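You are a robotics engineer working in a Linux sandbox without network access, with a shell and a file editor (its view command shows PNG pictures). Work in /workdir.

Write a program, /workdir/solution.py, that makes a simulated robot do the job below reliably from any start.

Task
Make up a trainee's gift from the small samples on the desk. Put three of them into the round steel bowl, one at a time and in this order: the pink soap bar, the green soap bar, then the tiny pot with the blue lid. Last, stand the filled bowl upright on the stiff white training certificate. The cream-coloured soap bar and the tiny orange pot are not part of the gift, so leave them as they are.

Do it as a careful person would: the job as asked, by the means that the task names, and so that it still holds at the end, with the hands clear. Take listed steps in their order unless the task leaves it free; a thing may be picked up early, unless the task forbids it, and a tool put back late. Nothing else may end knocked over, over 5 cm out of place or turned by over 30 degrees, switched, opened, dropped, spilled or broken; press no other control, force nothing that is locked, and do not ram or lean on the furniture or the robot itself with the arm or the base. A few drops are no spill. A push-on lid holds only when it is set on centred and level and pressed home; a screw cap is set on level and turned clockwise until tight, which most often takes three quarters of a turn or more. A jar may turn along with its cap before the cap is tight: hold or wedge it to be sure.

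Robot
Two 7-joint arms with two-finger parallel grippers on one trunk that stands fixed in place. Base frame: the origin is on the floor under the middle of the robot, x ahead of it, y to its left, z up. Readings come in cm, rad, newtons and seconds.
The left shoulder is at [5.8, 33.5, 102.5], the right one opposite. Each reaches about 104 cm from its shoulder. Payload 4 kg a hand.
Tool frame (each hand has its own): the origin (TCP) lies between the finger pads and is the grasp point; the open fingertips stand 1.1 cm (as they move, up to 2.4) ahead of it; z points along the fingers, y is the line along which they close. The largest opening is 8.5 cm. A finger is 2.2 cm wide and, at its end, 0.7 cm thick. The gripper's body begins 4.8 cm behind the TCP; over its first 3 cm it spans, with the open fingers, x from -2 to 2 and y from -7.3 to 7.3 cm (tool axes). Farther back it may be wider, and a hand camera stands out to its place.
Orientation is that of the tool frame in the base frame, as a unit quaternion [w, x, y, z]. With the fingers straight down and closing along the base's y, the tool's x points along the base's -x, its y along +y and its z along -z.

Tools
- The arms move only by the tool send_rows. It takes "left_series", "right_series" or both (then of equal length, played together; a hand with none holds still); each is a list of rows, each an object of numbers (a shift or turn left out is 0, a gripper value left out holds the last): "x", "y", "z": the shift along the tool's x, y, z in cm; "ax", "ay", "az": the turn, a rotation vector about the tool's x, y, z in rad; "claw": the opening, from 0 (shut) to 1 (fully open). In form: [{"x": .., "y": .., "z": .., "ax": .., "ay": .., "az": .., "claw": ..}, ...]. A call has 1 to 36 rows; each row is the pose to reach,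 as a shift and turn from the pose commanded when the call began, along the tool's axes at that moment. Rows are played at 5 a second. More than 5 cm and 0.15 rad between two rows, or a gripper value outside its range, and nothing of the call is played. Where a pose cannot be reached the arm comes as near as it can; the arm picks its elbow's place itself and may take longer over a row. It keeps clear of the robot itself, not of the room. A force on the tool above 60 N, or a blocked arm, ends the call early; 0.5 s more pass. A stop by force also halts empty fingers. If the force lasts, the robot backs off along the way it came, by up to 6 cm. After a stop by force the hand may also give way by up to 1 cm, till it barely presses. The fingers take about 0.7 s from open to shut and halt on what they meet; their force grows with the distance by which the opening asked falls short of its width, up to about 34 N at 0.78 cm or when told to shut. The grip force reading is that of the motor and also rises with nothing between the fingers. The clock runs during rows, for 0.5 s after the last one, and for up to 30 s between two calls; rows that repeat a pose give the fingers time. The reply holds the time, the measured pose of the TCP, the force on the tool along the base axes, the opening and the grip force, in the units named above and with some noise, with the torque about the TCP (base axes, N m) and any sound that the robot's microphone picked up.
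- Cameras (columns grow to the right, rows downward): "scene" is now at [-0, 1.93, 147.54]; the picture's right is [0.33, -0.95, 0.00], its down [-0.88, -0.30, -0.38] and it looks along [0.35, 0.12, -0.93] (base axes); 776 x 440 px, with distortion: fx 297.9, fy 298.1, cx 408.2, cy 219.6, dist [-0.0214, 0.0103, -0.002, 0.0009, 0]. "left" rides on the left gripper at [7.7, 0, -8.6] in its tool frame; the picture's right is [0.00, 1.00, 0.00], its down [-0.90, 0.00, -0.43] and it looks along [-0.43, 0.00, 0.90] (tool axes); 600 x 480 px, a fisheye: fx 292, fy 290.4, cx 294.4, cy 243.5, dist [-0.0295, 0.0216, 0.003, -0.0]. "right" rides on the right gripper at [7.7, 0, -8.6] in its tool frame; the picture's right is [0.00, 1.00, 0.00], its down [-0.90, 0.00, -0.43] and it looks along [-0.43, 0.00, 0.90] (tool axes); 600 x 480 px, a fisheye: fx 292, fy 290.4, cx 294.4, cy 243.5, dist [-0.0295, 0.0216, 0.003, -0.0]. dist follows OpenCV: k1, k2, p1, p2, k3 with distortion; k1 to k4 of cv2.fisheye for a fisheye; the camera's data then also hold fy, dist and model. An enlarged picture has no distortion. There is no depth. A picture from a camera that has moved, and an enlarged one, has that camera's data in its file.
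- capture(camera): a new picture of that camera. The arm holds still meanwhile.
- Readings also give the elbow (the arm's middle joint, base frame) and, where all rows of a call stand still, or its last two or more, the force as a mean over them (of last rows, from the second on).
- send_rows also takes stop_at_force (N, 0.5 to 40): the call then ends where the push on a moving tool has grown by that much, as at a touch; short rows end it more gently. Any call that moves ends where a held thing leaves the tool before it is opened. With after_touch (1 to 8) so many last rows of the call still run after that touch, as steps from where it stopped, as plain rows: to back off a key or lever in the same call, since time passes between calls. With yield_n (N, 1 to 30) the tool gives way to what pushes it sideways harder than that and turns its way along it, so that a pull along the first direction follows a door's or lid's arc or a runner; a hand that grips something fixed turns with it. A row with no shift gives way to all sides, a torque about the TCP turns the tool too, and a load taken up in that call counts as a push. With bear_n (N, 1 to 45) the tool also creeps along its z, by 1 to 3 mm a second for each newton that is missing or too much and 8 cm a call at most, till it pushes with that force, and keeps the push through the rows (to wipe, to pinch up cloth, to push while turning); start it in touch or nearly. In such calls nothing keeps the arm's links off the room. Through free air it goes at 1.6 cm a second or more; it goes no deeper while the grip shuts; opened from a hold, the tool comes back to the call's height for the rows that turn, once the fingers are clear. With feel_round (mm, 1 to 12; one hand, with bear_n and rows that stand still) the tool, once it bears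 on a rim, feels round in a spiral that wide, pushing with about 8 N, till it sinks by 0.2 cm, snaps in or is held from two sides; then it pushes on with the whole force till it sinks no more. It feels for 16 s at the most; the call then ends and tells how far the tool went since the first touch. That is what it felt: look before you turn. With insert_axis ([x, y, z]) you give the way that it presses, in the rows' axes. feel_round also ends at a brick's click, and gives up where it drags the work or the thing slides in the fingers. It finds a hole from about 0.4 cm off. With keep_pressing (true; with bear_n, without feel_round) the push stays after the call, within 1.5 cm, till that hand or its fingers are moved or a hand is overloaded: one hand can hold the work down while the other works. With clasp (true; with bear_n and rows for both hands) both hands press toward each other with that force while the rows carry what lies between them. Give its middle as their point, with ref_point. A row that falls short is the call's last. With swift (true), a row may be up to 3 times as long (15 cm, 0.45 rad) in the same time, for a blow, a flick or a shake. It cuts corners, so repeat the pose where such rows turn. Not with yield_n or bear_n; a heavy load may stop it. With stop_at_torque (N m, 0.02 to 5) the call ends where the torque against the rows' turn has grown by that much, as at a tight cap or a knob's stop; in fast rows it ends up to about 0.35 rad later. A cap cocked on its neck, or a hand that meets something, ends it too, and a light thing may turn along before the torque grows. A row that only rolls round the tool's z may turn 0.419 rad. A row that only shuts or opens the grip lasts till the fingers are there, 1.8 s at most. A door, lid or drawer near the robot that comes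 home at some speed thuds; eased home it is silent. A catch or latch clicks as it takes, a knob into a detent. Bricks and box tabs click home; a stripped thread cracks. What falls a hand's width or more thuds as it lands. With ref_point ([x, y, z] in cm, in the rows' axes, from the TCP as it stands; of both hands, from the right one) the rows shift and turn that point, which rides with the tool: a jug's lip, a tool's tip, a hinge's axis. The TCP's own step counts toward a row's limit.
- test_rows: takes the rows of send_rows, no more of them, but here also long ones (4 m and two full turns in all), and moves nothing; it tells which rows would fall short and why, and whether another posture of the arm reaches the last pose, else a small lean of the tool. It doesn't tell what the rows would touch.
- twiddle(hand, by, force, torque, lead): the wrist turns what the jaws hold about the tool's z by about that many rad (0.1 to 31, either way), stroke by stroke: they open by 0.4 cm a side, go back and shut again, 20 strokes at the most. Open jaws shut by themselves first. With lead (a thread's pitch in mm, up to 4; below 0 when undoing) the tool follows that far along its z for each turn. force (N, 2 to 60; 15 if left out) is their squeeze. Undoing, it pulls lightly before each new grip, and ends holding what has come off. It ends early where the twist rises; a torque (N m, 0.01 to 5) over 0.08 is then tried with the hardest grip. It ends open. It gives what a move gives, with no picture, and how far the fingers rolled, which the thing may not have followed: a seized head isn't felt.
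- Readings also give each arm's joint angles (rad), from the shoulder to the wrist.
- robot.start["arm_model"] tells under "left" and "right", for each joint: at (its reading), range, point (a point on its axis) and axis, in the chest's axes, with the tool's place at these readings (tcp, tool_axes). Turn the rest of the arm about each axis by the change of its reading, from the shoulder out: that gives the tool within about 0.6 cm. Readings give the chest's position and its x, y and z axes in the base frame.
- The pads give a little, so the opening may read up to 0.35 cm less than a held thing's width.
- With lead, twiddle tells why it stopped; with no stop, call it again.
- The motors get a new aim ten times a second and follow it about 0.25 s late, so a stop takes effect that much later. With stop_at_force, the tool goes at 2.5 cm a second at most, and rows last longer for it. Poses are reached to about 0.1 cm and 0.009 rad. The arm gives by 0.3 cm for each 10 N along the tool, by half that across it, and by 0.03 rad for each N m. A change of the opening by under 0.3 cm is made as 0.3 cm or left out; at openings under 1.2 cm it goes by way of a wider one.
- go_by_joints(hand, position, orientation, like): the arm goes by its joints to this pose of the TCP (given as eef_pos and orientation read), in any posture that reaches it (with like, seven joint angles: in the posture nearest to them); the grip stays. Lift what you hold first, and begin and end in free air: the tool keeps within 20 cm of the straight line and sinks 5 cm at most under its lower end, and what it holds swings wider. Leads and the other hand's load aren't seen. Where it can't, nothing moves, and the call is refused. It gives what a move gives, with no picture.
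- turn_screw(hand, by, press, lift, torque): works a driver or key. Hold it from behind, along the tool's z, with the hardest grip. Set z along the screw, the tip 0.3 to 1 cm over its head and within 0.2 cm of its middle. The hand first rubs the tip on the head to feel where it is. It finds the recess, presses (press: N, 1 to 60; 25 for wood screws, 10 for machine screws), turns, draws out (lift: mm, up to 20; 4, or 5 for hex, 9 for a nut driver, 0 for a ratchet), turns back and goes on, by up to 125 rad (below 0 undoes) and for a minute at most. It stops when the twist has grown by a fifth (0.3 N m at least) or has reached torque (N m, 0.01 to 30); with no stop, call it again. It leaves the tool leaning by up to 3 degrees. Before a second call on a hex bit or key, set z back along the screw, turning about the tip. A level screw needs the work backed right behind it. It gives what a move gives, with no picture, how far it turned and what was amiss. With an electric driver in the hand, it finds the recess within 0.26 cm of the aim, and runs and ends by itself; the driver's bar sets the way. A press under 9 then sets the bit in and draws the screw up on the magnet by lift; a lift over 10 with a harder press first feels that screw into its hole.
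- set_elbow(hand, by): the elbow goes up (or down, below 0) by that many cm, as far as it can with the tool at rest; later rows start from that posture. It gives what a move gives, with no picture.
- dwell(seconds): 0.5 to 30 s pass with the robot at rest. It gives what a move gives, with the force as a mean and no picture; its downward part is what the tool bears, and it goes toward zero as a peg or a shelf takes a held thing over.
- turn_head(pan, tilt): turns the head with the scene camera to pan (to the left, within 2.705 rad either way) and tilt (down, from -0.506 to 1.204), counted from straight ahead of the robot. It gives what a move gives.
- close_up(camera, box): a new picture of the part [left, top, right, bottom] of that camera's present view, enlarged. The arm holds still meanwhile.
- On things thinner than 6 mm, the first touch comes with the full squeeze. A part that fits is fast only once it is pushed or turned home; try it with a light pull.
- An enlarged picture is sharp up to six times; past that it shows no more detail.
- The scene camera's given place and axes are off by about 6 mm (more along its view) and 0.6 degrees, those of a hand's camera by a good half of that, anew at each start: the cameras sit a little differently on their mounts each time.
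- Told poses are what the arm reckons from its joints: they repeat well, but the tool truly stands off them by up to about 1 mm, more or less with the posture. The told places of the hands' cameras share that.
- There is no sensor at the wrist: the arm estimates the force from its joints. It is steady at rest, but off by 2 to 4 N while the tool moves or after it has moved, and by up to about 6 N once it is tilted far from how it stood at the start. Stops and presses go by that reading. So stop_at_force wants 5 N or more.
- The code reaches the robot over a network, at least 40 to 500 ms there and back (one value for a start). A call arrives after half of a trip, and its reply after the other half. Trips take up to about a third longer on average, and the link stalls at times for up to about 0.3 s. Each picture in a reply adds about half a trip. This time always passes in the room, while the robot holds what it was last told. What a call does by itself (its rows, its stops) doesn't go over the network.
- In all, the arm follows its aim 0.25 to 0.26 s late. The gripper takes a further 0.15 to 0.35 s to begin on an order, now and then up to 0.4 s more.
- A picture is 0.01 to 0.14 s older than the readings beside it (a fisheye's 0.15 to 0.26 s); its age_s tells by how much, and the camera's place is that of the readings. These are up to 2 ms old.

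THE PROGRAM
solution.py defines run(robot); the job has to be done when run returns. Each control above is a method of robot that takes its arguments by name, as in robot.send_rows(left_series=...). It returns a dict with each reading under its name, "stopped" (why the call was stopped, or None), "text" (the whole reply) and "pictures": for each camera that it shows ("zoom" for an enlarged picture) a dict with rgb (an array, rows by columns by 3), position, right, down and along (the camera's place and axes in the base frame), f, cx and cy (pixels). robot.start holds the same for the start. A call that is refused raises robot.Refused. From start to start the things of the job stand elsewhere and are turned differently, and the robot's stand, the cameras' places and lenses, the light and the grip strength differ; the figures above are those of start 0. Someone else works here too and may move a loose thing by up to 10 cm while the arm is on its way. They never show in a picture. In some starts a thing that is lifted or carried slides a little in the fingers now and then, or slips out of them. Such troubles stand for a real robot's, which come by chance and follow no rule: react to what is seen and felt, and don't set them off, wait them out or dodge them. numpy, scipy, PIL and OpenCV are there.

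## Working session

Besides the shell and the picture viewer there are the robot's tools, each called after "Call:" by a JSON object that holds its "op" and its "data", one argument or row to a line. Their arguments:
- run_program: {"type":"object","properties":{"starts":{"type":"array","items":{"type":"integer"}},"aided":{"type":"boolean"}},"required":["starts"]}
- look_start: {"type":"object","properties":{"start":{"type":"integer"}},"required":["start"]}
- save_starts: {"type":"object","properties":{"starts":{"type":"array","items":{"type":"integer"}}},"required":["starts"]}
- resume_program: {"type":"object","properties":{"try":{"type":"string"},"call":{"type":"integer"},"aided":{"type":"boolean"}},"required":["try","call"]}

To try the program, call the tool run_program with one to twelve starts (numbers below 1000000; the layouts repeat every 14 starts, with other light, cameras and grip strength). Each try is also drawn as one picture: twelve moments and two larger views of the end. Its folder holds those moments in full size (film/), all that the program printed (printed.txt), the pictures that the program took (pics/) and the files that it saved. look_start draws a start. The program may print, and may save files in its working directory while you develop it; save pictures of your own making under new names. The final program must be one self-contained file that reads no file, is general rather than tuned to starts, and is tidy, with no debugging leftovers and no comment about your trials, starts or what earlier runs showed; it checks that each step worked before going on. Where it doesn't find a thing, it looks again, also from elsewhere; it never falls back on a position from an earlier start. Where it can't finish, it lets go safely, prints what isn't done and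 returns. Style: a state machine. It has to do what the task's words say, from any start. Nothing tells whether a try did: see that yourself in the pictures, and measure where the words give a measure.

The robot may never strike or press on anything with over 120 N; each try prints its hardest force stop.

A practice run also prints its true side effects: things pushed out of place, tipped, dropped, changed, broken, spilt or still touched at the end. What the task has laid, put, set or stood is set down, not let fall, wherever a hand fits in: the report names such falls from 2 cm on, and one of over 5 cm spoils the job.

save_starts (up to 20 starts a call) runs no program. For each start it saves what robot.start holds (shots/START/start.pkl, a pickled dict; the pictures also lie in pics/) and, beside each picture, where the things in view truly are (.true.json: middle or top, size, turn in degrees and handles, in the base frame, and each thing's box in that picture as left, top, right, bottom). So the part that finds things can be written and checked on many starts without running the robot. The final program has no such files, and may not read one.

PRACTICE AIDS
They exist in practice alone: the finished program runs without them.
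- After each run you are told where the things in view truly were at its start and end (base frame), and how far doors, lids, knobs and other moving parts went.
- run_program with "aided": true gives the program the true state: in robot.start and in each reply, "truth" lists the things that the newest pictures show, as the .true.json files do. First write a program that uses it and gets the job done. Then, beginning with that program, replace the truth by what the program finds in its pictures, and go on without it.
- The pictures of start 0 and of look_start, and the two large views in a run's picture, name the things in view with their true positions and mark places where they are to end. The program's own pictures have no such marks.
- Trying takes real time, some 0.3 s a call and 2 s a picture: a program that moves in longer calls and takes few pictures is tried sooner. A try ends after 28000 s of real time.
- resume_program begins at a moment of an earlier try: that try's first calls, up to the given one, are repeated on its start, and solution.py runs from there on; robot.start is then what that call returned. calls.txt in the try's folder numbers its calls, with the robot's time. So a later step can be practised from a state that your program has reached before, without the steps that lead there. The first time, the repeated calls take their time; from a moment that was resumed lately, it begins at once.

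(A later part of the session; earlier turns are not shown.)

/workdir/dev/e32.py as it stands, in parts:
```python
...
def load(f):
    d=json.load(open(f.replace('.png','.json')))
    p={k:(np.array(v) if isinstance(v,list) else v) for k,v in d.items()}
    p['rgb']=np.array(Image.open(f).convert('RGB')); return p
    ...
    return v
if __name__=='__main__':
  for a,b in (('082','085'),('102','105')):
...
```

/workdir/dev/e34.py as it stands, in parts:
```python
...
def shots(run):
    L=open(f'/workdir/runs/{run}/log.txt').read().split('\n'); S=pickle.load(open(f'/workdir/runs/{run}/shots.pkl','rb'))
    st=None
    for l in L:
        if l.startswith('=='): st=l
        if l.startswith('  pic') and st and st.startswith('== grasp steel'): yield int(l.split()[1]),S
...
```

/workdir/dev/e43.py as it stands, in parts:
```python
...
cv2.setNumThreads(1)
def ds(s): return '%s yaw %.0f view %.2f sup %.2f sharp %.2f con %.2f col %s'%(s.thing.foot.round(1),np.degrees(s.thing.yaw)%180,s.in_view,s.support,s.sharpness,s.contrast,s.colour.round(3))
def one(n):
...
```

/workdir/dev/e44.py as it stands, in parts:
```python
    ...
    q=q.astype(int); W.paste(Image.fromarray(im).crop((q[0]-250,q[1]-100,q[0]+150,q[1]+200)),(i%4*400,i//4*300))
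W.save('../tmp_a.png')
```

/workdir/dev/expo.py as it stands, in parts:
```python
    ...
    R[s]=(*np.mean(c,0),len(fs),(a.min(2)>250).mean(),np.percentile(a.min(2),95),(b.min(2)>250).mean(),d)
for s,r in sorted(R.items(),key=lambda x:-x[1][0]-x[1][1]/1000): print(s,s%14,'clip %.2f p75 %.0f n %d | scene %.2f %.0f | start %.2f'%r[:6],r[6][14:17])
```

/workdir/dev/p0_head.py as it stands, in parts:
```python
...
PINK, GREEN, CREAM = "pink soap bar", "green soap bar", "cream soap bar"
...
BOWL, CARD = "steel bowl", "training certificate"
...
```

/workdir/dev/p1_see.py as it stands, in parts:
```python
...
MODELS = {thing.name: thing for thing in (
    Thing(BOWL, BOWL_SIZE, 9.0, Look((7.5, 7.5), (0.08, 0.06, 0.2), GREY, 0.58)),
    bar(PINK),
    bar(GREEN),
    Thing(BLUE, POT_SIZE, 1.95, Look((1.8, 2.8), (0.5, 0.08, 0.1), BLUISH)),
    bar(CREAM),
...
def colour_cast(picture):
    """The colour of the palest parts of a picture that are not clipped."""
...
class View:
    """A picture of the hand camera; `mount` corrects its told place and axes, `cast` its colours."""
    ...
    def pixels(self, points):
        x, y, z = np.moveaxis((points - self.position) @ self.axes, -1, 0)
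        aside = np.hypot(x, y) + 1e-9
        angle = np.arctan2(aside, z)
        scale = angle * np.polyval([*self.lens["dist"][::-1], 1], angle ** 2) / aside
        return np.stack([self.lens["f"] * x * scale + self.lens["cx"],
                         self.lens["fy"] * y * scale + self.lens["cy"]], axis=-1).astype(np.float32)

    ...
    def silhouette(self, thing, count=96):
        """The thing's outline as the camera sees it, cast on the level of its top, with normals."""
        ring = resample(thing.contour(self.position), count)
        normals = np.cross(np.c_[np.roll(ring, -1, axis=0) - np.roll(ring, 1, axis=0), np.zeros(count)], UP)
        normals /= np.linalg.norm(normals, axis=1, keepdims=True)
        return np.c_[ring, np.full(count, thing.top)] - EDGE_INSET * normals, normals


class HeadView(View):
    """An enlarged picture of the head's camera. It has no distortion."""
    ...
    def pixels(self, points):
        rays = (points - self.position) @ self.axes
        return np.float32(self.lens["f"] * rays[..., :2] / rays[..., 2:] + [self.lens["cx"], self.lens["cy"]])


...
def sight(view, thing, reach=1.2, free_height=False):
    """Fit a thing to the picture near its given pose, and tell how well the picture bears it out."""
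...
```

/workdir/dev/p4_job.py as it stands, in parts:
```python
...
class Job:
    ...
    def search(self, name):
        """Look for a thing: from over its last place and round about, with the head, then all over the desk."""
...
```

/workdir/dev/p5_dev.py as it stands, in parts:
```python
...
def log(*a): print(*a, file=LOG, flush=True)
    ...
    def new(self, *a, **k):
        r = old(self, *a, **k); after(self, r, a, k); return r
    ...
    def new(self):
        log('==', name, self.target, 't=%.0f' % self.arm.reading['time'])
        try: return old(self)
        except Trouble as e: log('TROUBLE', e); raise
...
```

Call:
{"op": "run_program", "data": {
  "starts": [28015,0,3,9,12,35]
}}

```text
start 28015: the program ran to its end; ended at 231 s after 113 calls; force stops 0; side effects: none; picture: runs/032_start28015/film.png
truly, at the start (base frame, cm): unstamped soap bar middle [61.7, 1.9, 76.2], turned 19.0 degrees; steel wash bowl middle [60.0, 25.0, 78.8], turned 90.0 degrees; unstamped soap bar middle [73.0, 4.0, 76.2], turned 90.0 degrees; sample pot middle [73.0, 14.0, 76.4], turned 90.0 degrees; certificate holder middle [35.7, 16.2, 75.3], turned 166.0 degrees; toner box lid middle [34.2, -29.8, 87.2], turned to 4.6 degrees (shut 0.0, open 130.0); toner box middle [33.8, -29.8, 80.6], turned 92.0 degrees; new toner cartridge middle [33.8, -29.8, 79.4], turned 92.0 degrees; green folder middle [41.2, 49.5, 75.5], its own corners [[48.9, 36.2, 75.3], [49.8, 62.2, 75.5], [33.5, 62.8, 75.5], [32.6, 36.8, 75.4]], 100% lying open; unstamped soap bar middle [62.0, 44.0, 76.2], turned 90.0 degrees; wrapping paper offcut middle [65.0, -21.2, 75.0], its own corners [[79.1, -31.1, 75.0], [80.7, -14.2, 75.0], [50.9, -11.3, 75.0], [49.3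, -28.2, 75.0]], 100% lying open; red board folder middle [41.6, 54.5, 75.2], turned 87.0 degrees; large white wrapping sheet middle [67.2, 25.5, 75.0], its own corners [[81.6, -13.1, 75.0], [88.7, 60.6, 75.0], [52.8, 64.1, 75.1], [45.7, -9.6, 75.0]], 100% lying open
truly, at the end (base frame, cm): unstamped soap bar middle [33.9, 19.4, 77.6], turned 35.0 degrees; steel wash bowl middle [36.0, 16.1, 79.3], turned 93.0 degrees; unstamped soap bar middle [36.7, 12.4, 77.6], turned 123.0 degrees; sample pot middle [41.5, 17.4, 77.8], turned 119.0 degrees; certificate holder middle [35.7, 16.1, 75.3], turned 166.0 degrees; toner box lid middle [34.2, -29.8, 87.2], turned to 4.6 degrees (shut 0.0, open 130.0); large white wrapping sheet middle [67.2, 25.5, 75.0], its own corners [[81.6, -13.1, 75.0], [88.7, 60.6, 75.0], [52.8, 64.0, 75.1], [45.7, -9.6, 75.0]], 100% lying open; toner box middle [33.8, -29.8, 80.6], turned 92.0 degrees; new toner cartridge middle [33.8, -29.8, 79.4], turned 92.0 degrees; sample pot middle [76.0, 26.0, 76.4], turned 90.0 degrees; unstamped soap bar middle [62.0, 44.0, 76.2], turned 90.0 degrees
truly, parts that move: toner box lid turns from 0 (shut) to 130 (open) degrees: 4.6 at the start, 4.6 to 4.6 on the way, 4.6 at the end
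The gift is made up and stands on the certificate.

start 0: the program ran to its end; ended at 499 s after 195 calls; force stops 0; side effects: none; picture: runs/032_start0/film.png
truly, at the start (base frame, cm): unstamped soap bar middle [60.0, -6.0, 76.2], turned 90.0 degrees; steel wash bowl middle [55.0, 25.0, 78.8], turned 90.0 degrees; unstamped soap bar middle [68.0, 4.0, 76.2], turned 90.0 degrees; sample pot middle [68.0, 14.0, 76.4], turned 90.0 degrees; certificate holder middle [30.8, 3.9, 75.2], turned 91.0 degrees; toner box lid middle [29.2, -29.8, 87.2], turned to 4.6 degrees (shut 0.0, open 130.0); large white wrapping sheet middle [62.2, 25.5, 75.0], its own corners [[76.6, -13.0, 75.0], [83.6, 60.6, 75.0], [47.8, 64.1, 75.1], [40.7, -9.6, 75.0]], 100% lying open; unstamped soap bar middle [57.0, 44.0, 76.2], turned 90.0 degrees; sample pot middle [71.0, 26.0, 76.4], turned 90.0 degrees; green folder middle [36.2, 49.5, 75.5], its own corners [[43.9, 36.2, 75.3], [44.8, 62.2, 75.5], [28.4, 62.8, 75.5], [27.5, 36.8, 75.4]], 100% lying open; toner box middle [28.8, -29.8, 80.6], turned 92.0 degrees; new toner cartridge middle [28.8, -29.8, 79.4], turned 92.0 degrees; red board folder middle [36.6, 54.5, 75.2], turned 87.0 degrees
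truly, at the end (base frame, cm): unstamped soap bar middle [59.5, -6.0, 76.2], turned 89.0 degrees; steel wash bowl middle [54.8, 25.1, 78.8], turned 89.0 degrees; unstamped soap bar middle [67.6, 4.0, 76.2], turned 89.0 degrees; sample pot middle [67.7, 14.0, 76.4], turned 89.0 degrees; certificate holder middle [30.8, 3.9, 75.2], turned 91.0 degrees; toner box lid middle [29.2, -29.8, 87.2], turned to 4.6 degrees (shut 0.0, open 130.0); large white wrapping sheet middle [62.0, 25.5, 75.0], its own corners [[76.1, -13.2, 75.0], [83.8, 60.4, 75.0], [48.0, 64.2, 75.1], [40.3, -9.4, 75.0]], 100% lying open; sample pot middle [70.8, 25.9, 76.4], turned 90.0 degrees; toner box middle [28.8, -29.8, 80.6], turned 92.0 degrees; unstamped soap bar middle [57.0, 44.1, 76.2], turned 90.0 degrees
truly, parts that move: toner box lid turns from 0 (shut) to 130 (open) degrees: 4.6 at the start, 4.6 to 4.6 on the way, 4.6 at the end
grasp: the fingers have not caught the pink soap bar well
approach: the arm fell short
approach: the arm fell short
approach: the arm fell short
grasp: the pink soap bar is not between the fingers
grasp: the fingers have not caught the pink soap bar well
grasp: the fingers have not caught the pink soap bar well
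approach: the arm fell short
approach: the pink soap bar is nowhere to be seen
Not done: the pink soap bar is not in the bowl; the green soap bar is not in the bowl; the pot with the blue lid is not in the bowl; the bowl is not known to stand on the training certificate.

start 3: the program ran to its end; ended at 456 s after 197 calls; force stops 0; side effects: none; picture: runs/032_start3/film.png
truly, at the start (base frame, cm): unstamped soap bar middle [61.9, -1.7, 76.2], turned 177.0 degrees; steel wash bowl middle [60.0, 30.0, 78.8], turned 90.0 degrees; unstamped soap bar middle [73.0, 9.0, 76.2], turned 90.0 degrees; sample pot middle [73.0, 19.0, 76.4], turned 90.0 degrees; certificate holder middle [37.3, 16.4, 75.3], turned -81.0 degrees; toner box lid middle [34.2, -24.8, 87.2], turned to 4.6 degrees (shut 0.0, open 130.0); toner box middle [33.8, -24.8, 80.6], turned 92.0 degrees; new toner cartridge middle [33.8, -24.8, 79.4], turned 92.0 degrees; wrapping paper offcut middle [65.0, -16.2, 75.0], its own corners [[79.1, -26.1, 75.0], [80.7, -9.2, 75.0], [50.9, -6.3, 75.0], [49.3, -23.2, 75.0]], 100% lying open; green folder middle [41.2, 54.5, 75.5], its own corners [[48.9, 41.2, 75.3], [49.8, 67.2, 75.5], [33.5, 67.8, 75.5], [32.6, 41.8, 75.4]], 100% lying open; unstamped soap bar middle [62.0, 49.0, 76.2], turned 90.0 degrees
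truly, at the end (base frame, cm): unstamped soap bar middle [38.7, 19.6, 77.6], turned 163.0 degrees; steel wash bowl middle [37.4, 16.2, 79.3], turned 96.0 degrees; unstamped soap bar middle [36.1, 13.2, 77.6], turned 74.0 degrees; sample pot middle [41.6, 12.2, 77.8], turned 70.0 degrees; certificate holder middle [37.4, 16.2, 75.3], turned -81.0 degrees; toner box lid middle [34.2, -24.8, 87.2], turned to 4.6 degrees (shut 0.0, open 130.0); large white wrapping sheet middle [67.2, 30.5, 75.0], its own corners [[81.5, -8.1, 75.0], [88.7, 65.6, 75.0], [52.8, 69.0, 75.1], [45.7, -4.6, 75.0]], 100% lying open; toner box middle [33.8, -24.8, 80.6], turned 92.0 degrees; sample pot middle [76.0, 31.0, 76.4], turned 90.0 degrees; new toner cartridge middle [33.8, -24.8, 79.4], turned 92.0 degrees
truly, parts that move: toner box lid turns from 0 (shut) to 130 (open) degrees: 4.6 at the start, 4.6 to 4.6 on the way, 4.6 at the end
carry_bowl: the steel bowl does not hang well in the fingers
carry_bowl: the steel bowl does not hang well in the fingers
carry_bowl: the steel bowl does not hang well in the fingers
carry_bowl: the steel bowl does not hang well in the fingers
The gift is made up and stands on the certificate.

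start 9: the program ran to its end; ended at 733 s after 323 calls; force stops 0; side effects: none; picture: runs/032_start9/film.png
truly, at the start (base frame, cm): unstamped soap bar middle [62.2, -0.7, 76.2], turned -149.0 degrees; steel wash bowl middle [60.0, 25.0, 78.8], turned 90.0 degrees; unstamped soap bar middle [73.0, 4.0, 76.2], turned 90.0 degrees; sample pot middle [73.0, 14.0, 76.4], turned 90.0 degrees; certificate holder middle [34.3, 17.0, 75.2], turned -77.0 degrees; toner box lid middle [34.2, -29.8, 87.2], turned to 4.6 degrees (shut 0.0, open 130.0); toner box middle [33.8, -29.8, 80.6], turned 92.0 degrees; green folder middle [41.2, 49.5, 75.5], its own corners [[48.9, 36.2, 75.3], [49.8, 62.2, 75.5], [33.5, 62.8, 75.5], [32.6, 36.8, 75.4]], 100% lying open; unstamped soap bar middle [62.0, 44.0, 76.2], turned 90.0 degrees; new toner cartridge middle [33.8, -29.8, 79.4], turned 92.0 degrees; large white wrapping sheet middle [67.2, 25.5, 75.0], its own corners [[81.6, -13.1, 75.0], [88.7, 60.6, 75.0], [52.8, 64.1, 75.1], [45.7, -9.6, 75.0]], 100% lying open; wrapping paper offcut middle [65.0, -21.2, 75.0], its own corners [[79.1, -31.1, 75.0], [80.7, -14.2, 75.0], [50.9, -11.3, 75.0], [49.3, -28.2, 75.0]], 100% lying open; red board folder middle [41.6, 54.5, 75.2], turned 87.0 degrees
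truly, at the end (base frame, cm): unstamped soap bar middle [32.2, 20.0, 77.6], turned -146.0 degrees; steel wash bowl middle [34.6, 16.7, 79.3], turned 92.0 degrees; unstamped soap bar middle [37.8, 15.3, 77.6], turned 123.0 degrees; sample pot middle [31.3, 12.3, 77.8], turned -22.0 degrees; certificate holder middle [34.3, 16.9, 75.2], turned -77.0 degrees; toner box lid middle [34.2, -29.8, 87.2], turned to 4.6 degrees (shut 0.0, open 130.0); large white wrapping sheet middle [67.2, 25.5, 75.0], its own corners [[81.6, -13.1, 75.0], [88.7, 60.6, 75.0], [52.8, 64.0, 75.1], [45.7, -9.6, 75.0]], 100% lying open; toner box middle [33.8, -29.8, 80.6], turned 92.0 degrees; new toner cartridge middle [33.8, -29.8, 79.4], turned 92.0 degrees; sample pot middle [76.0, 26.0, 76.4], turned 90.0 degrees; unstamped soap bar middle [62.0, 44.0, 76.2], turned 90.0 degrees
truly, parts that move: toner box lid turns from 0 (shut) to 130 (open) degrees: 4.6 at the start, 4.6 to 4.6 on the way, 4.6 at the end
carry_sample: the pink soap bar has slipped out of the fingers
carry_sample: the pink soap bar has slipped out of the fingers
carry_sample: the green soap bar has slipped out of the fingers
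grasp: the fingers have not caught the pink soap bar well
set_down: something is in the way under the green soap bar
set_down: something is in the way under the green soap bar
grasp: the fingers have not caught the pink soap bar well
The gift is made up and stands on the certificate.

start 12: the program ran to its end; ended at 530 s after 198 calls; force stops 0; side effects: unstamped soap bar was let fall 3 cm into its place; picture: runs/032_start12/film.png
truly, at the start (base frame, cm): unstamped soap bar middle [54.6, -6.2, 76.2], turned -91.0 degrees; steel wash bowl middle [51.3, 16.0, 78.8], turned 92.0 degrees; unstamped soap bar middle [68.0, 4.0, 76.2], turned 90.0 degrees; sample pot middle [68.0, 14.0, 76.4], turned 90.0 degrees; certificate holder middle [30.2, 0.4, 75.2], turned 88.0 degrees; toner box lid middle [29.2, -29.8, 87.2], turned to 4.6 degrees (shut 0.0, open 130.0); large white wrapping sheet middle [62.2, 25.5, 75.0], its own corners [[76.6, -13.0, 75.0], [83.6, 60.6, 75.0], [47.8, 64.1, 75.1], [40.7, -9.6, 75.0]], 100% lying open; unstamped soap bar middle [57.0, 44.0, 76.2], turned 90.0 degrees; wrapping paper offcut middle [60.0, -21.2, 75.0], its own corners [[74.1, -31.1, 75.0], [75.8, -14.1, 75.0], [45.9, -11.3, 75.0], [44.3, -28.2, 75.0]], 100% lying open; sample pot middle [71.0, 26.0, 76.4], turned 90.0 degrees; toner box middle [28.8, -29.8, 80.6], turned 92.0 degrees; new toner cartridge middle [28.8, -29.8, 79.4], turned 92.0 degrees; green folder middle [36.2, 49.5, 75.5], its own corners [[43.9, 36.2, 75.3], [44.8, 62.2, 75.5], [28.4, 62.8, 75.5], [27.5, 36.8, 75.4]], 100% lying open; red board folder middle [36.6, 54.5, 75.2], turned 87.0 degrees
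truly, at the end (base frame, cm): unstamped soap bar middle [55.0, -6.2, 76.2], turned -83.0 degrees; steel wash bowl middle [51.5, 15.9, 78.8], turned 93.0 degrees; unstamped soap bar middle [68.3, 4.0, 76.2], turned 90.0 degrees; sample pot middle [68.2, 14.0, 76.4], turned 90.0 degrees; certificate holder middle [30.2, 0.4, 75.2], turned 88.0 degrees; toner box lid middle [29.2, -29.8, 87.2], turned to 4.6 degrees (shut 0.0, open 130.0); large white wrapping sheet middle [62.3, 25.5, 75.0], its own corners [[77.0, -12.9, 75.0], [83.5, 60.8, 75.0], [47.7, 63.9, 75.1], [41.2, -9.8, 75.0]], 100% lying open; sample pot middle [71.1, 26.1, 76.4], turned 90.0 degrees; toner box middle [28.8, -29.8, 80.6], turned 92.0 degrees; new toner cartridge middle [28.8, -29.8, 79.4], turned 92.0 degrees; unstamped soap bar middle [57.0, 44.0, 76.2], turned 90.0 degrees
truly, parts that move: toner box lid turns from 0 (shut) to 130 (open) degrees: 4.6 at the start, 4.6 to 4.6 on the way, 4.6 at the end
grasp: the fingers have not caught the pink soap bar well
approach: the arm fell short
approach: the arm fell short
approach: the arm fell short
grasp: the pink soap bar is not between the fingers
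carry_sample: the pink soap bar has slipped out of the fingers
approach: the pink soap bar does not stay in one place
grasp: the pink soap bar is not between the fingers
approach: there is no room for the hand at the pink soap bar
Not done: the pink soap bar is not in the bowl; the green soap bar is not in the bowl; the pot with the blue lid is not in the bowl; the bowl is not known to stand on the training certificate.

start 35: the program ran to its end; ended at 506 s after 220 calls; force stops 0; side effects: toner box tipped; toner new tipped; toner box on the floor; toner new was pushed out of place; toner box was pushed out of place; picture: runs/032_start35/film.png
truly, at the start (base frame, cm): unstamped soap bar middle [64.8, -6.7, 76.2], turned 83.0 degrees; steel wash bowl middle [55.0, 25.0, 78.8], turned 90.0 degrees; unstamped soap bar middle [68.0, 4.0, 76.2], turned 90.0 degrees; sample pot middle [68.0, 14.0, 76.4], turned 90.0 degrees; certificate holder middle [30.7, 1.1, 75.3], turned 98.0 degrees; toner box lid middle [29.2, -29.8, 87.2], turned to 4.6 degrees (shut 0.0, open 130.0); toner box middle [28.8, -29.8, 80.6], turned 92.0 degrees; wrapping paper offcut middle [60.0, -21.2, 75.0], its own corners [[74.1, -31.1, 75.0], [75.8, -14.1, 75.0], [45.9, -11.3, 75.0], [44.3, -28.2, 75.0]], 100% lying open; new toner cartridge middle [28.8, -29.8, 79.4], turned 92.0 degrees; large white wrapping sheet middle [62.2, 25.5, 75.0], its own corners [[76.6, -13.0, 75.0], [83.6, 60.6, 75.0], [47.8, 64.1, 75.1], [40.7, -9.6, 75.0]], 100% lying open; unstamped soap bar middle [57.0, 44.0, 76.2], turned 90.0 degrees; green folder middle [36.2, 49.5, 75.5], its own corners [[43.9, 36.2, 75.3], [44.8, 62.2, 75.5], [28.4, 62.8, 75.5], [27.5, 36.8,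 75.4]], 100% lying open
truly, at the end (base frame, cm): unstamped soap bar middle [30.1, -31.9, 77.1], turned 80.0 degrees; steel wash bowl middle [26.6, -30.5, 78.8], turned 89.0 degrees; unstamped soap bar middle [23.6, -28.6, 77.1], turned 169.0 degrees; sample pot middle [23.8, -35.4, 77.3], turned -16.0 degrees; certificate holder middle [30.7, 1.1, 75.3], turned 98.0 degrees; large white wrapping sheet middle [62.2, 25.5, 75.0], its own corners [[76.6, -13.0, 75.0], [83.6, 60.6, 75.0], [47.8, 64.1, 75.1], [40.7, -9.6, 75.0]], 100% lying open; sample pot middle [71.0, 26.0, 76.4], turned 90.0 degrees; unstamped soap bar middle [57.0, 44.0, 76.2], turned 90.0 degrees
truly, parts that move: toner box lid turns from 0 (shut) to 130 (open) degrees: 4.6 at the start, 4.3 to 4.6 on the way, 4.3 at the end
set_down: something is in the way under the green soap bar
The gift is made up and stands on the certificate.
Not confirmed: the training certificate could not be seen at its place.
```

```bash
cd /workdir; for s in 28015 0 3 9 12 35; do echo "#### $s"; grep gain runs/032_start$s/log.txt; grep HEAD runs/032_start$s/log.txt | cut -c1-170| head -8; done; echo; grep -v '^  move\|^  pic\|opening' runs/032_start0/log.txt | cut -c1-200 | head -50
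```

```text
#### 28015
gain [1.0]
  HEAD ['pink soap bar', 'green soap bar'] -> pink (61.8 2.0 75.0 20) green(73.0 4.2 75.0 90)
  HEAD ['green soap bar'] -> green(73.1 4.4 75.0 -89)
#### 0
gain [np.float64(1.4380487804878048)]
  HEAD ['pink soap bar', 'green soap bar', 'cream soap bar'] ->
  HEAD ['pink soap bar'] ->
  HEAD ['pink soap bar'] ->
  HEAD ['pink soap bar'] ->
  HEAD ['pink soap bar'] ->
  HEAD ['pink soap bar'] ->
#### 3
gain [np.float64(1.3648148148148147)]
  HEAD ['pink soap bar', 'green soap bar', 'cream soap bar', 'orange pot', 'training certificate'] -> pink (62.1 -2.4 75.0 -2) green(73.4 8.7 75.0 -89) cream(62.0 49.0 75
  HEAD ['green soap bar'] -> green(73.4 8.8 75.0 -88)
#### 9
gain [np.float64(1.4380487804878048)]
  HEAD ['pink soap bar', 'green soap bar'] -> pink (62.0 -1.0 75.0 31) green(73.0 3.7 75.0 90)
  HEAD ['pink soap bar'] -> pink (62.3 -1.3 75.0 28)
  HEAD ['green soap bar'] -> green(73.1 3.8 75.0 -89)
  HEAD ['green soap bar'] -> green(74.0 3.9 75.0 -88)
  HEAD ['green soap bar'] -> green(74.0 3.8 75.0 -88)
  HEAD ['green soap bar'] -> green(74.1 3.7 75.0 -88)
  HEAD ['green soap bar'] -> green(74.1 3.8 75.0 -88)
  HEAD ['green soap bar'] -> green(74.1 3.9 75.0 -88)
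#### 12
gain [np.float64(1.4666666666666668)]
  HEAD ['pink soap bar', 'green soap bar', 'cream soap bar', 'training certificate'] -> pink (54.3 -6.6 75.0 90) green(68.0 3.8 75.0 90) cream(57.1 44.4 75.0 -90)
  HEAD ['pink soap bar'] -> pink (54.8 -6.6 75.0 90)
  HEAD ['pink soap bar'] -> pink (54.7 -6.7 75.0 90)
  HEAD ['pink soap bar'] -> pink (54.6 -6.7 75.0 89)
  HEAD ['pink soap bar'] -> pink (54.7 -6.7 75.0 90)
  HEAD ['pink soap bar'] -> pink (54.6 -6.6 75.0 -83)
  HEAD ['pink soap bar'] -> pink (54.8 -6.5 75.0 -84)
#### 35
gain [np.float64(1.3711627906976744)]
  HEAD ['pink soap bar', 'green soap bar', 'cream soap bar', 'training certificate'] -> pink (64.8 -6.8 75.0 83) green(68.0 3.9 75.0 90) train(30.6 1.0 75.0 -82)
  HEAD ['pink soap bar'] -> pink (64.7 -6.7 75.0 83)
  HEAD ['green soap bar'] -> green(68.0 4.0 75.0 90)
  HEAD ['green soap bar'] -> green(68.2 3.9 75.0 89)
  HEAD ['green soap bar'] -> green(68.2 3.9 75.0 89)
  HEAD ['training certificate'] ->

== prepare None t=0
== calibrate None t=13
gain [np.float64(1.4380487804878048)]
  seen steel(54.8 25.5 75.0 0) blue (68.1 14.3 75.0 0) train(30.5 4.1 75.0 -89)
  seen blue (68.0 13.7 75.0 0) orang(71.1 26.0 75.0 0)
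  seen blue (68.8 13.6 75.0 0) orang(71.9 25.9 75.0 0)
  seen steel(55.0 24.9 75.0 0) blue (68.0 13.9 75.0 0) orang(71.0 25.9 75.0 0)
  HEAD ['pink soap bar', 'green soap bar', 'cream soap bar'] ->
  mount [ 0.29 -0.26  0.73] [0.04 0.18 0.05]
== review None t=37
  seen steel(55.0 24.9 75.0 0) train(31.1 3.9 75.0 -89)
== approach pink soap bar t=41
  HEAD ['pink soap bar'] ->
  seen steel(55.0 24.9 75.0 0) blue (68.0 13.9 75.0 0) orang(70.9 25.8 75.0 0) train(31.1 3.8 75.0 -89)
  seen steel(54.9 24.8 75.0 0)
  seen blue (68.1 13.9 75.0 0) orang(71.0 25.9 75.0 0) train(31.1 3.6 75.0 -88)
  seen steel(55.0 24.9 75.0 0) blue (68.1 14.0 75.0 0) cream(40.5 55.4 75.0 85) orang(71.0 26.0 75.0 0)
  seen steel(55.1 25.1 75.0 0) train(31.0 3.9 75.0 -89)
  seen pink (89.2 26.3 75.0 41) blue (68.1 13.9 75.0 0) orang(71.0 25.9 75.0 0) train(31.0 3.7 75.0 -89)
  seen
  seen orang(71.2 25.9 75.0 0)
  seen orang(71.1 26.0 75.0 0)
  seen blue (68.2 14.0 75.0 0) orang(71.1 26.0 75.0 0)
  seen
  seen pink (81.7 13.1 75.0 87) blue (68.1 13.9 75.0 0) orang(71.0 25.9 75.0 0)
  seen blue (68.1 13.8 75.0 0)
  seen blue (68.1 13.8 75.0 0) orang(71.0 25.9 75.0 0)
  seen steel(55.0 24.9 75.0 0) pink (80.6 1.0 75.0 87) blue (68.1 13.9 75.0 0) orang(71.0 25.9 75.0 0)
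  seen pink (80.6 1.6 75.0 85)
== grasp pink soap bar t=135
  stayed True pink soap bar view 1.00 sup 0.83 [-0.17 -0.16  0.  ]
TROUBLE the fingers have not caught the pink soap bar well
== recover pink soap bar t=143
== review pink soap bar t=152
  seen steel(54.9 25.0 75.0 0) blue (67.8 13.9 75.0 0) train(31.1 3.9 75.0 -89)
  seen blue (67.7 13.8 75.0 0)
  seen pink (80.4 -6.9 75.0 87) blue (67.8 13.8 75.0 0) orang(70.9 25.7 75.0 0)
== approach pink soap bar t=165
  seen
  seen pink (80.5 -6.0 75.0 90)
TROUBLE the arm fell short
== recover pink soap bar t=180
== review pink soap bar t=184
  seen steel(54.8 25.0 75.0 0) blue (67.8 13.9 75.0 0) train(31.0 3.8 75.0 -89)
  seen pink (80.5 -5.9 75.0 -90)
== approach pink soap bar t=191
TROUBLE the arm fell short
== recover pink soap bar t=196
== review pink soap bar t=199
  seen steel(54.9 24.9 75.0 0) train(31.1 3.9 75.0 -89)
```

```bash
cd /workdir; grep -n 'train(' runs/032_start35/log.txt | grep -o '^[0-9]*\|train([^)]*)' | paste - - | tr '\n' ' '; python3 - <<'E'
import pickle
from PIL import Image, ImageDraw
W=Image.new('RGB',(1600,640))
for i,(s,k) in enumerate([(28015,0),(0,0),(3,0),(9,0),(12,0),(35,0),(0,5),(0,6)]):
    S=pickle.load(open(f'runs/032_start{s}/shots.pkl','rb'))
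    im=Image.fromarray(S[k]['pic']['rgb']).resize((400,320)); ImageDraw.Draw(im).text((3,3),f'{s} {k}',fill='red'); W.paste(im,(i%4*400,i//4*320))
W.save('tmp_a.png')
E
```

```text
17	train(30.6 1.0 75.0 -82) 22	train(30.6 1.0 75.0 -83) 32	train(30.8 1.1 75.0 -82) 35	train(30.7 1.1 75.0 -82) 41	train(30.9 1.3 75.0 -83) 63	train(30.6 1.0 75.0 -83) 73	train(30.8 1.1 75.0 -82) 76	train(30.7 1.2 75.0 -82) 82	train(30.8 1.2 75.0 -83) 110	train(30.6 1.0 75.0 -83) 116	train(30.7 1.1 75.0 -82) 125	train(30.8 1.1 75.0 -82) 137	train(30.6 1.1 75.0 -82) 146	train(30.8 1.2 75.0 -82) 168	train(30.7 1.0 75.0 -83) 195	train(30.6 1.0 75.0 -83) 198	train(26.6 -30.4 75.0 4) 324	train(26.6 -30.4 75.0 4) 
```

View /workdir/tmp_a.png

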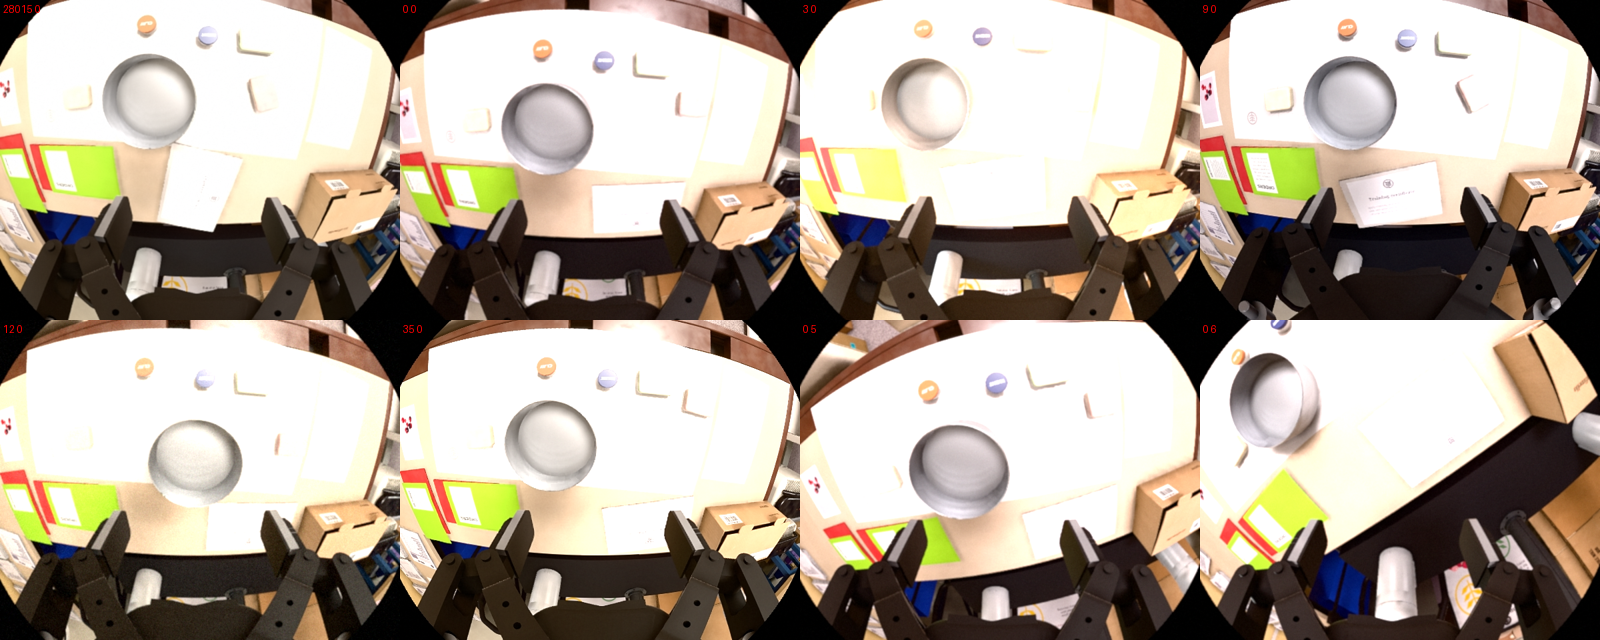

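```bash
cd /workdir/dev; cat > e46.py <<'E'
from e32 import *
from PIL import ImageDraw
import re
np.set_printoptions(precision=3)
def ds(s): return '%s yaw %.0f view %.2f sup %.2f sharp %.2f con %.2f col %s'%(s.thing.foot.round(1),np.degrees(s.thing.yaw)%180,s.in_view,s.support,s.sharpness,s.contrast,s.colour.round(3))
def shot(run,k):
    S=pickle.load(open(f'../runs/{run}/shots.pkl','rb')); s=S[k]
    v=View(s['pic'],s['mount'],np.median([colour_cast(x['pic']) for x in S[:k+1]],0)); v.clear=s['clear'].copy(); return v
def pic_of(run,text):
    k=None
    for l in open(f'../runs/{run}/log.txt'):
        if l.startswith('  pic'): k=int(l.split()[1])
        if l.startswith('  seen') and text in l: return k
if __name__=='__main__':
    W=Image.new('RGB',(1600,720))
    C=[('032_start0',PINK,'pink (89.2 26.3 75.0 41)'),('032_start0',PINK,'pink (81.7 13.1 75.0 87)'),('032_start0',PINK,'pink (80.6 1.0 75.0 87)'),('032_start0',CREAM,'cream(40.5 55.4 75.0 85)'),('032_start35',CARD,'train(26.6 -30.4 75.0 4)')]
    for i,(run,n,t) in enumerate(C):
        v=shot(run,pic_of(run,t)); x,y,z,a=map(float,re.search(r'\((.*)\)',t).group(1).split())
        s=sight(v,replace(MODELS[n],foot=np.array([x,y,z]),yaw=np.radians(a)),.2); print(ds(s),'clip %.2f'%v.clipped[v.clear>0].mean())
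        im=v.lens['rgb'].copy()
        for q in v.pixels(v.silhouette(s.thing,40)[0]): cv2.circle(im,(int(q[0]),int(q[1])),2,(0,0,255),-1)
        W.paste(Image.fromarray(im).resize((400,320)),(i%4*400,i//4*320))
    f=sorted(glob.glob('../runs/032_start0/pics/*zoom.png'))[0]; p=load(f); W.paste(Image.fromarray(p['rgb']).resize((700,400)),(400,320))
    v=HeadView(p,np.zeros(6),colour_cast(p)); b=replace(MODELS[BOWL],foot=np.array([55,25,75.])); s=sight(v,b,2.5); print('head',ds(s),colour_cast(p)); v.position+=b.foot-s.thing.foot
    for n,x,y in ((PINK,60,-6),(GREEN,68,4),(CREAM,57,44)): print(n,ds(sight(v,replace(MODELS[n],foot=np.array([x,y,75.]),yaw=np.pi/2))))
    W.save('../tmp_a.png')
E
python3 e46.py; cd ..; grep -v '^  move\|^  pic\|opening' runs/032_start9/log.txt | grep -n 'green\|steel' | grep -o '^[0-9]*\|steel([^)]*)\|green([^)]*)\|HEAD\|TROUBLE.*' | tr '\n' ' ' | cut -c1-3000
```

```text
[89.1 26.2 75. ] yaw 39 view 1.00 sup 0.92 sharp 0.69 con 0.95 col [-0.516  0.097  0.058  0.075] clip 0.57
[81.7 13.2 75. ] yaw 87 view 1.00 sup 0.86 sharp 0.74 con 0.89 col [-0.266  0.096  0.065  0.083] clip 0.51
[80.6  1.1 75. ] yaw 87 view 1.00 sup 0.96 sharp 0.72 con 0.83 col [-0.391  0.102  0.065  0.084] clip 0.54
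[40.5 55.4 75. ] yaw 84 view 0.81 sup 0.90 sharp 0.83 con 1.00 col [-0.148  0.044 -0.015 -0.007] clip 0.61
[ 26.6 -30.4  75. ] yaw 4 view 0.38 sup 1.00 sharp 0.96 con 1.00 col [0. 0. 0. 0.] clip 0.54
head [56.2 25.4 75. ] yaw 0 view 1.00 sup 1.00 sharp 0.86 con 0.89 col [-0.608 -0.051 -0.008 -0.019] [0.125 0.035 0.   ]
pink soap bar [59.8 -6.2 75. ] yaw 88 view 1.00 sup 0.99 sharp 0.65 con 1.00 col [-0.619  0.16   0.042  0.07 ]
green soap bar [68.   3.8 75. ] yaw 90 view 1.00 sup 1.00 sharp 0.65 con 1.00 col [-0.641  0.161 -0.067 -0.038]
cream soap bar [57.2 44.2 75. ] yaw 88 view 1.00 sup 1.00 sharp 0.69 con 1.00 col [-0.677  0.206 -0.037 -0.   ]
4 steel(60.1 24.7 75.0 0) 5 steel(59.9 25.2 75.0 0) 6 steel(59.8 24.6 75.0 0) 7 steel(59.9 24.9 75.0 0) 8 HEAD green(73.0 3.7 75.0 90) 11 steel(59.9 24.9 75.0 0) 20 steel(59.9 24.9 75.0 0) 21 green(72.8 3.8 75.0 -89) 30 steel(59.9 24.9 75.0 0) 33 steel(59.9 24.8 75.0 0) 42 46 steel(60.1 24.9 75.0 0) 47 50 steel(60.2 24.9 75.0 0) 51 steel(60.1 25.0 75.0 0) 54 HEAD green(73.1 3.8 75.0 -89) 55 56 57 58 TROUBLE the green soap bar has slipped out of the fingers 59 60 61 steel(60.1 24.9 75.0 0) 63 steel(60.2 24.9 75.0 0) 64 steel(60.1 25.0 75.0 0) 67 HEAD green(74.0 3.9 75.0 -88) 81 steel(60.1 24.9 75.0 0) 82 85 steel(60.2 24.9 75.0 0) 86 steel(60.1 24.9 75.0 0) 89 HEAD green(74.0 3.8 75.0 -88) 90 91 92 93 94 green(63.9 24.1 75.8 -79) 95 96 TROUBLE something is in the way under the green soap bar 97 98 99 steel(60.0 24.9 75.0 0) 101 steel(60.1 25.0 75.0 0) 102 steel(60.0 25.0 75.0 0) 105 HEAD green(74.1 3.7 75.0 -88) 106 109 steel(60.1 25.0 75.0 0) 110 steel(60.0 25.0 75.0 0) 113 HEAD green(74.1 3.8 75.0 -88) 114 115 116 117 118 green(63.8 24.2 75.8 -79) 119 120 TROUBLE something is in the way under the green soap bar 121 122 123 steel(59.8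 24.9 75.0 0) 125 steel(59.9 24.9 75.0 0) 126 steel(59.8 25.0 75.0 0) 129 HEAD green(74.1 3.9 75.0 -88) 142 steel(59.8 24.9 75.0 0) 143 146 steel(60.0 24.9 75.0 0) 147 steel(59.9 25.0 75.0 0) 150 HEAD green(74.2 3.9 75.0 -88) 151 152 153 154 155 green(63.2 23.5 75.8 -59) 156 157 158 steel(59.8 25.0 75.0 0) green(62.9 23.4 75.8 -58) 164 168 steel(59.9 25.1 75.0 0) green(63.0 23.5 75.8 -58) 170 171 steel(59.8 25.0 75.0 0) green(63.0 23.5 75.8 -59) 172 173 174 185 186 187 steel(34.5 16.5 75.5 0) green(37.7 15.2 76.3 -57) 188 steel(34.5 16.6 75.5 0) green(37.7 15.2 76.3 -57) 189 190 steel(34.5 16.6 75.5 0) green(37.7 15.2 76.3 -57) 
```

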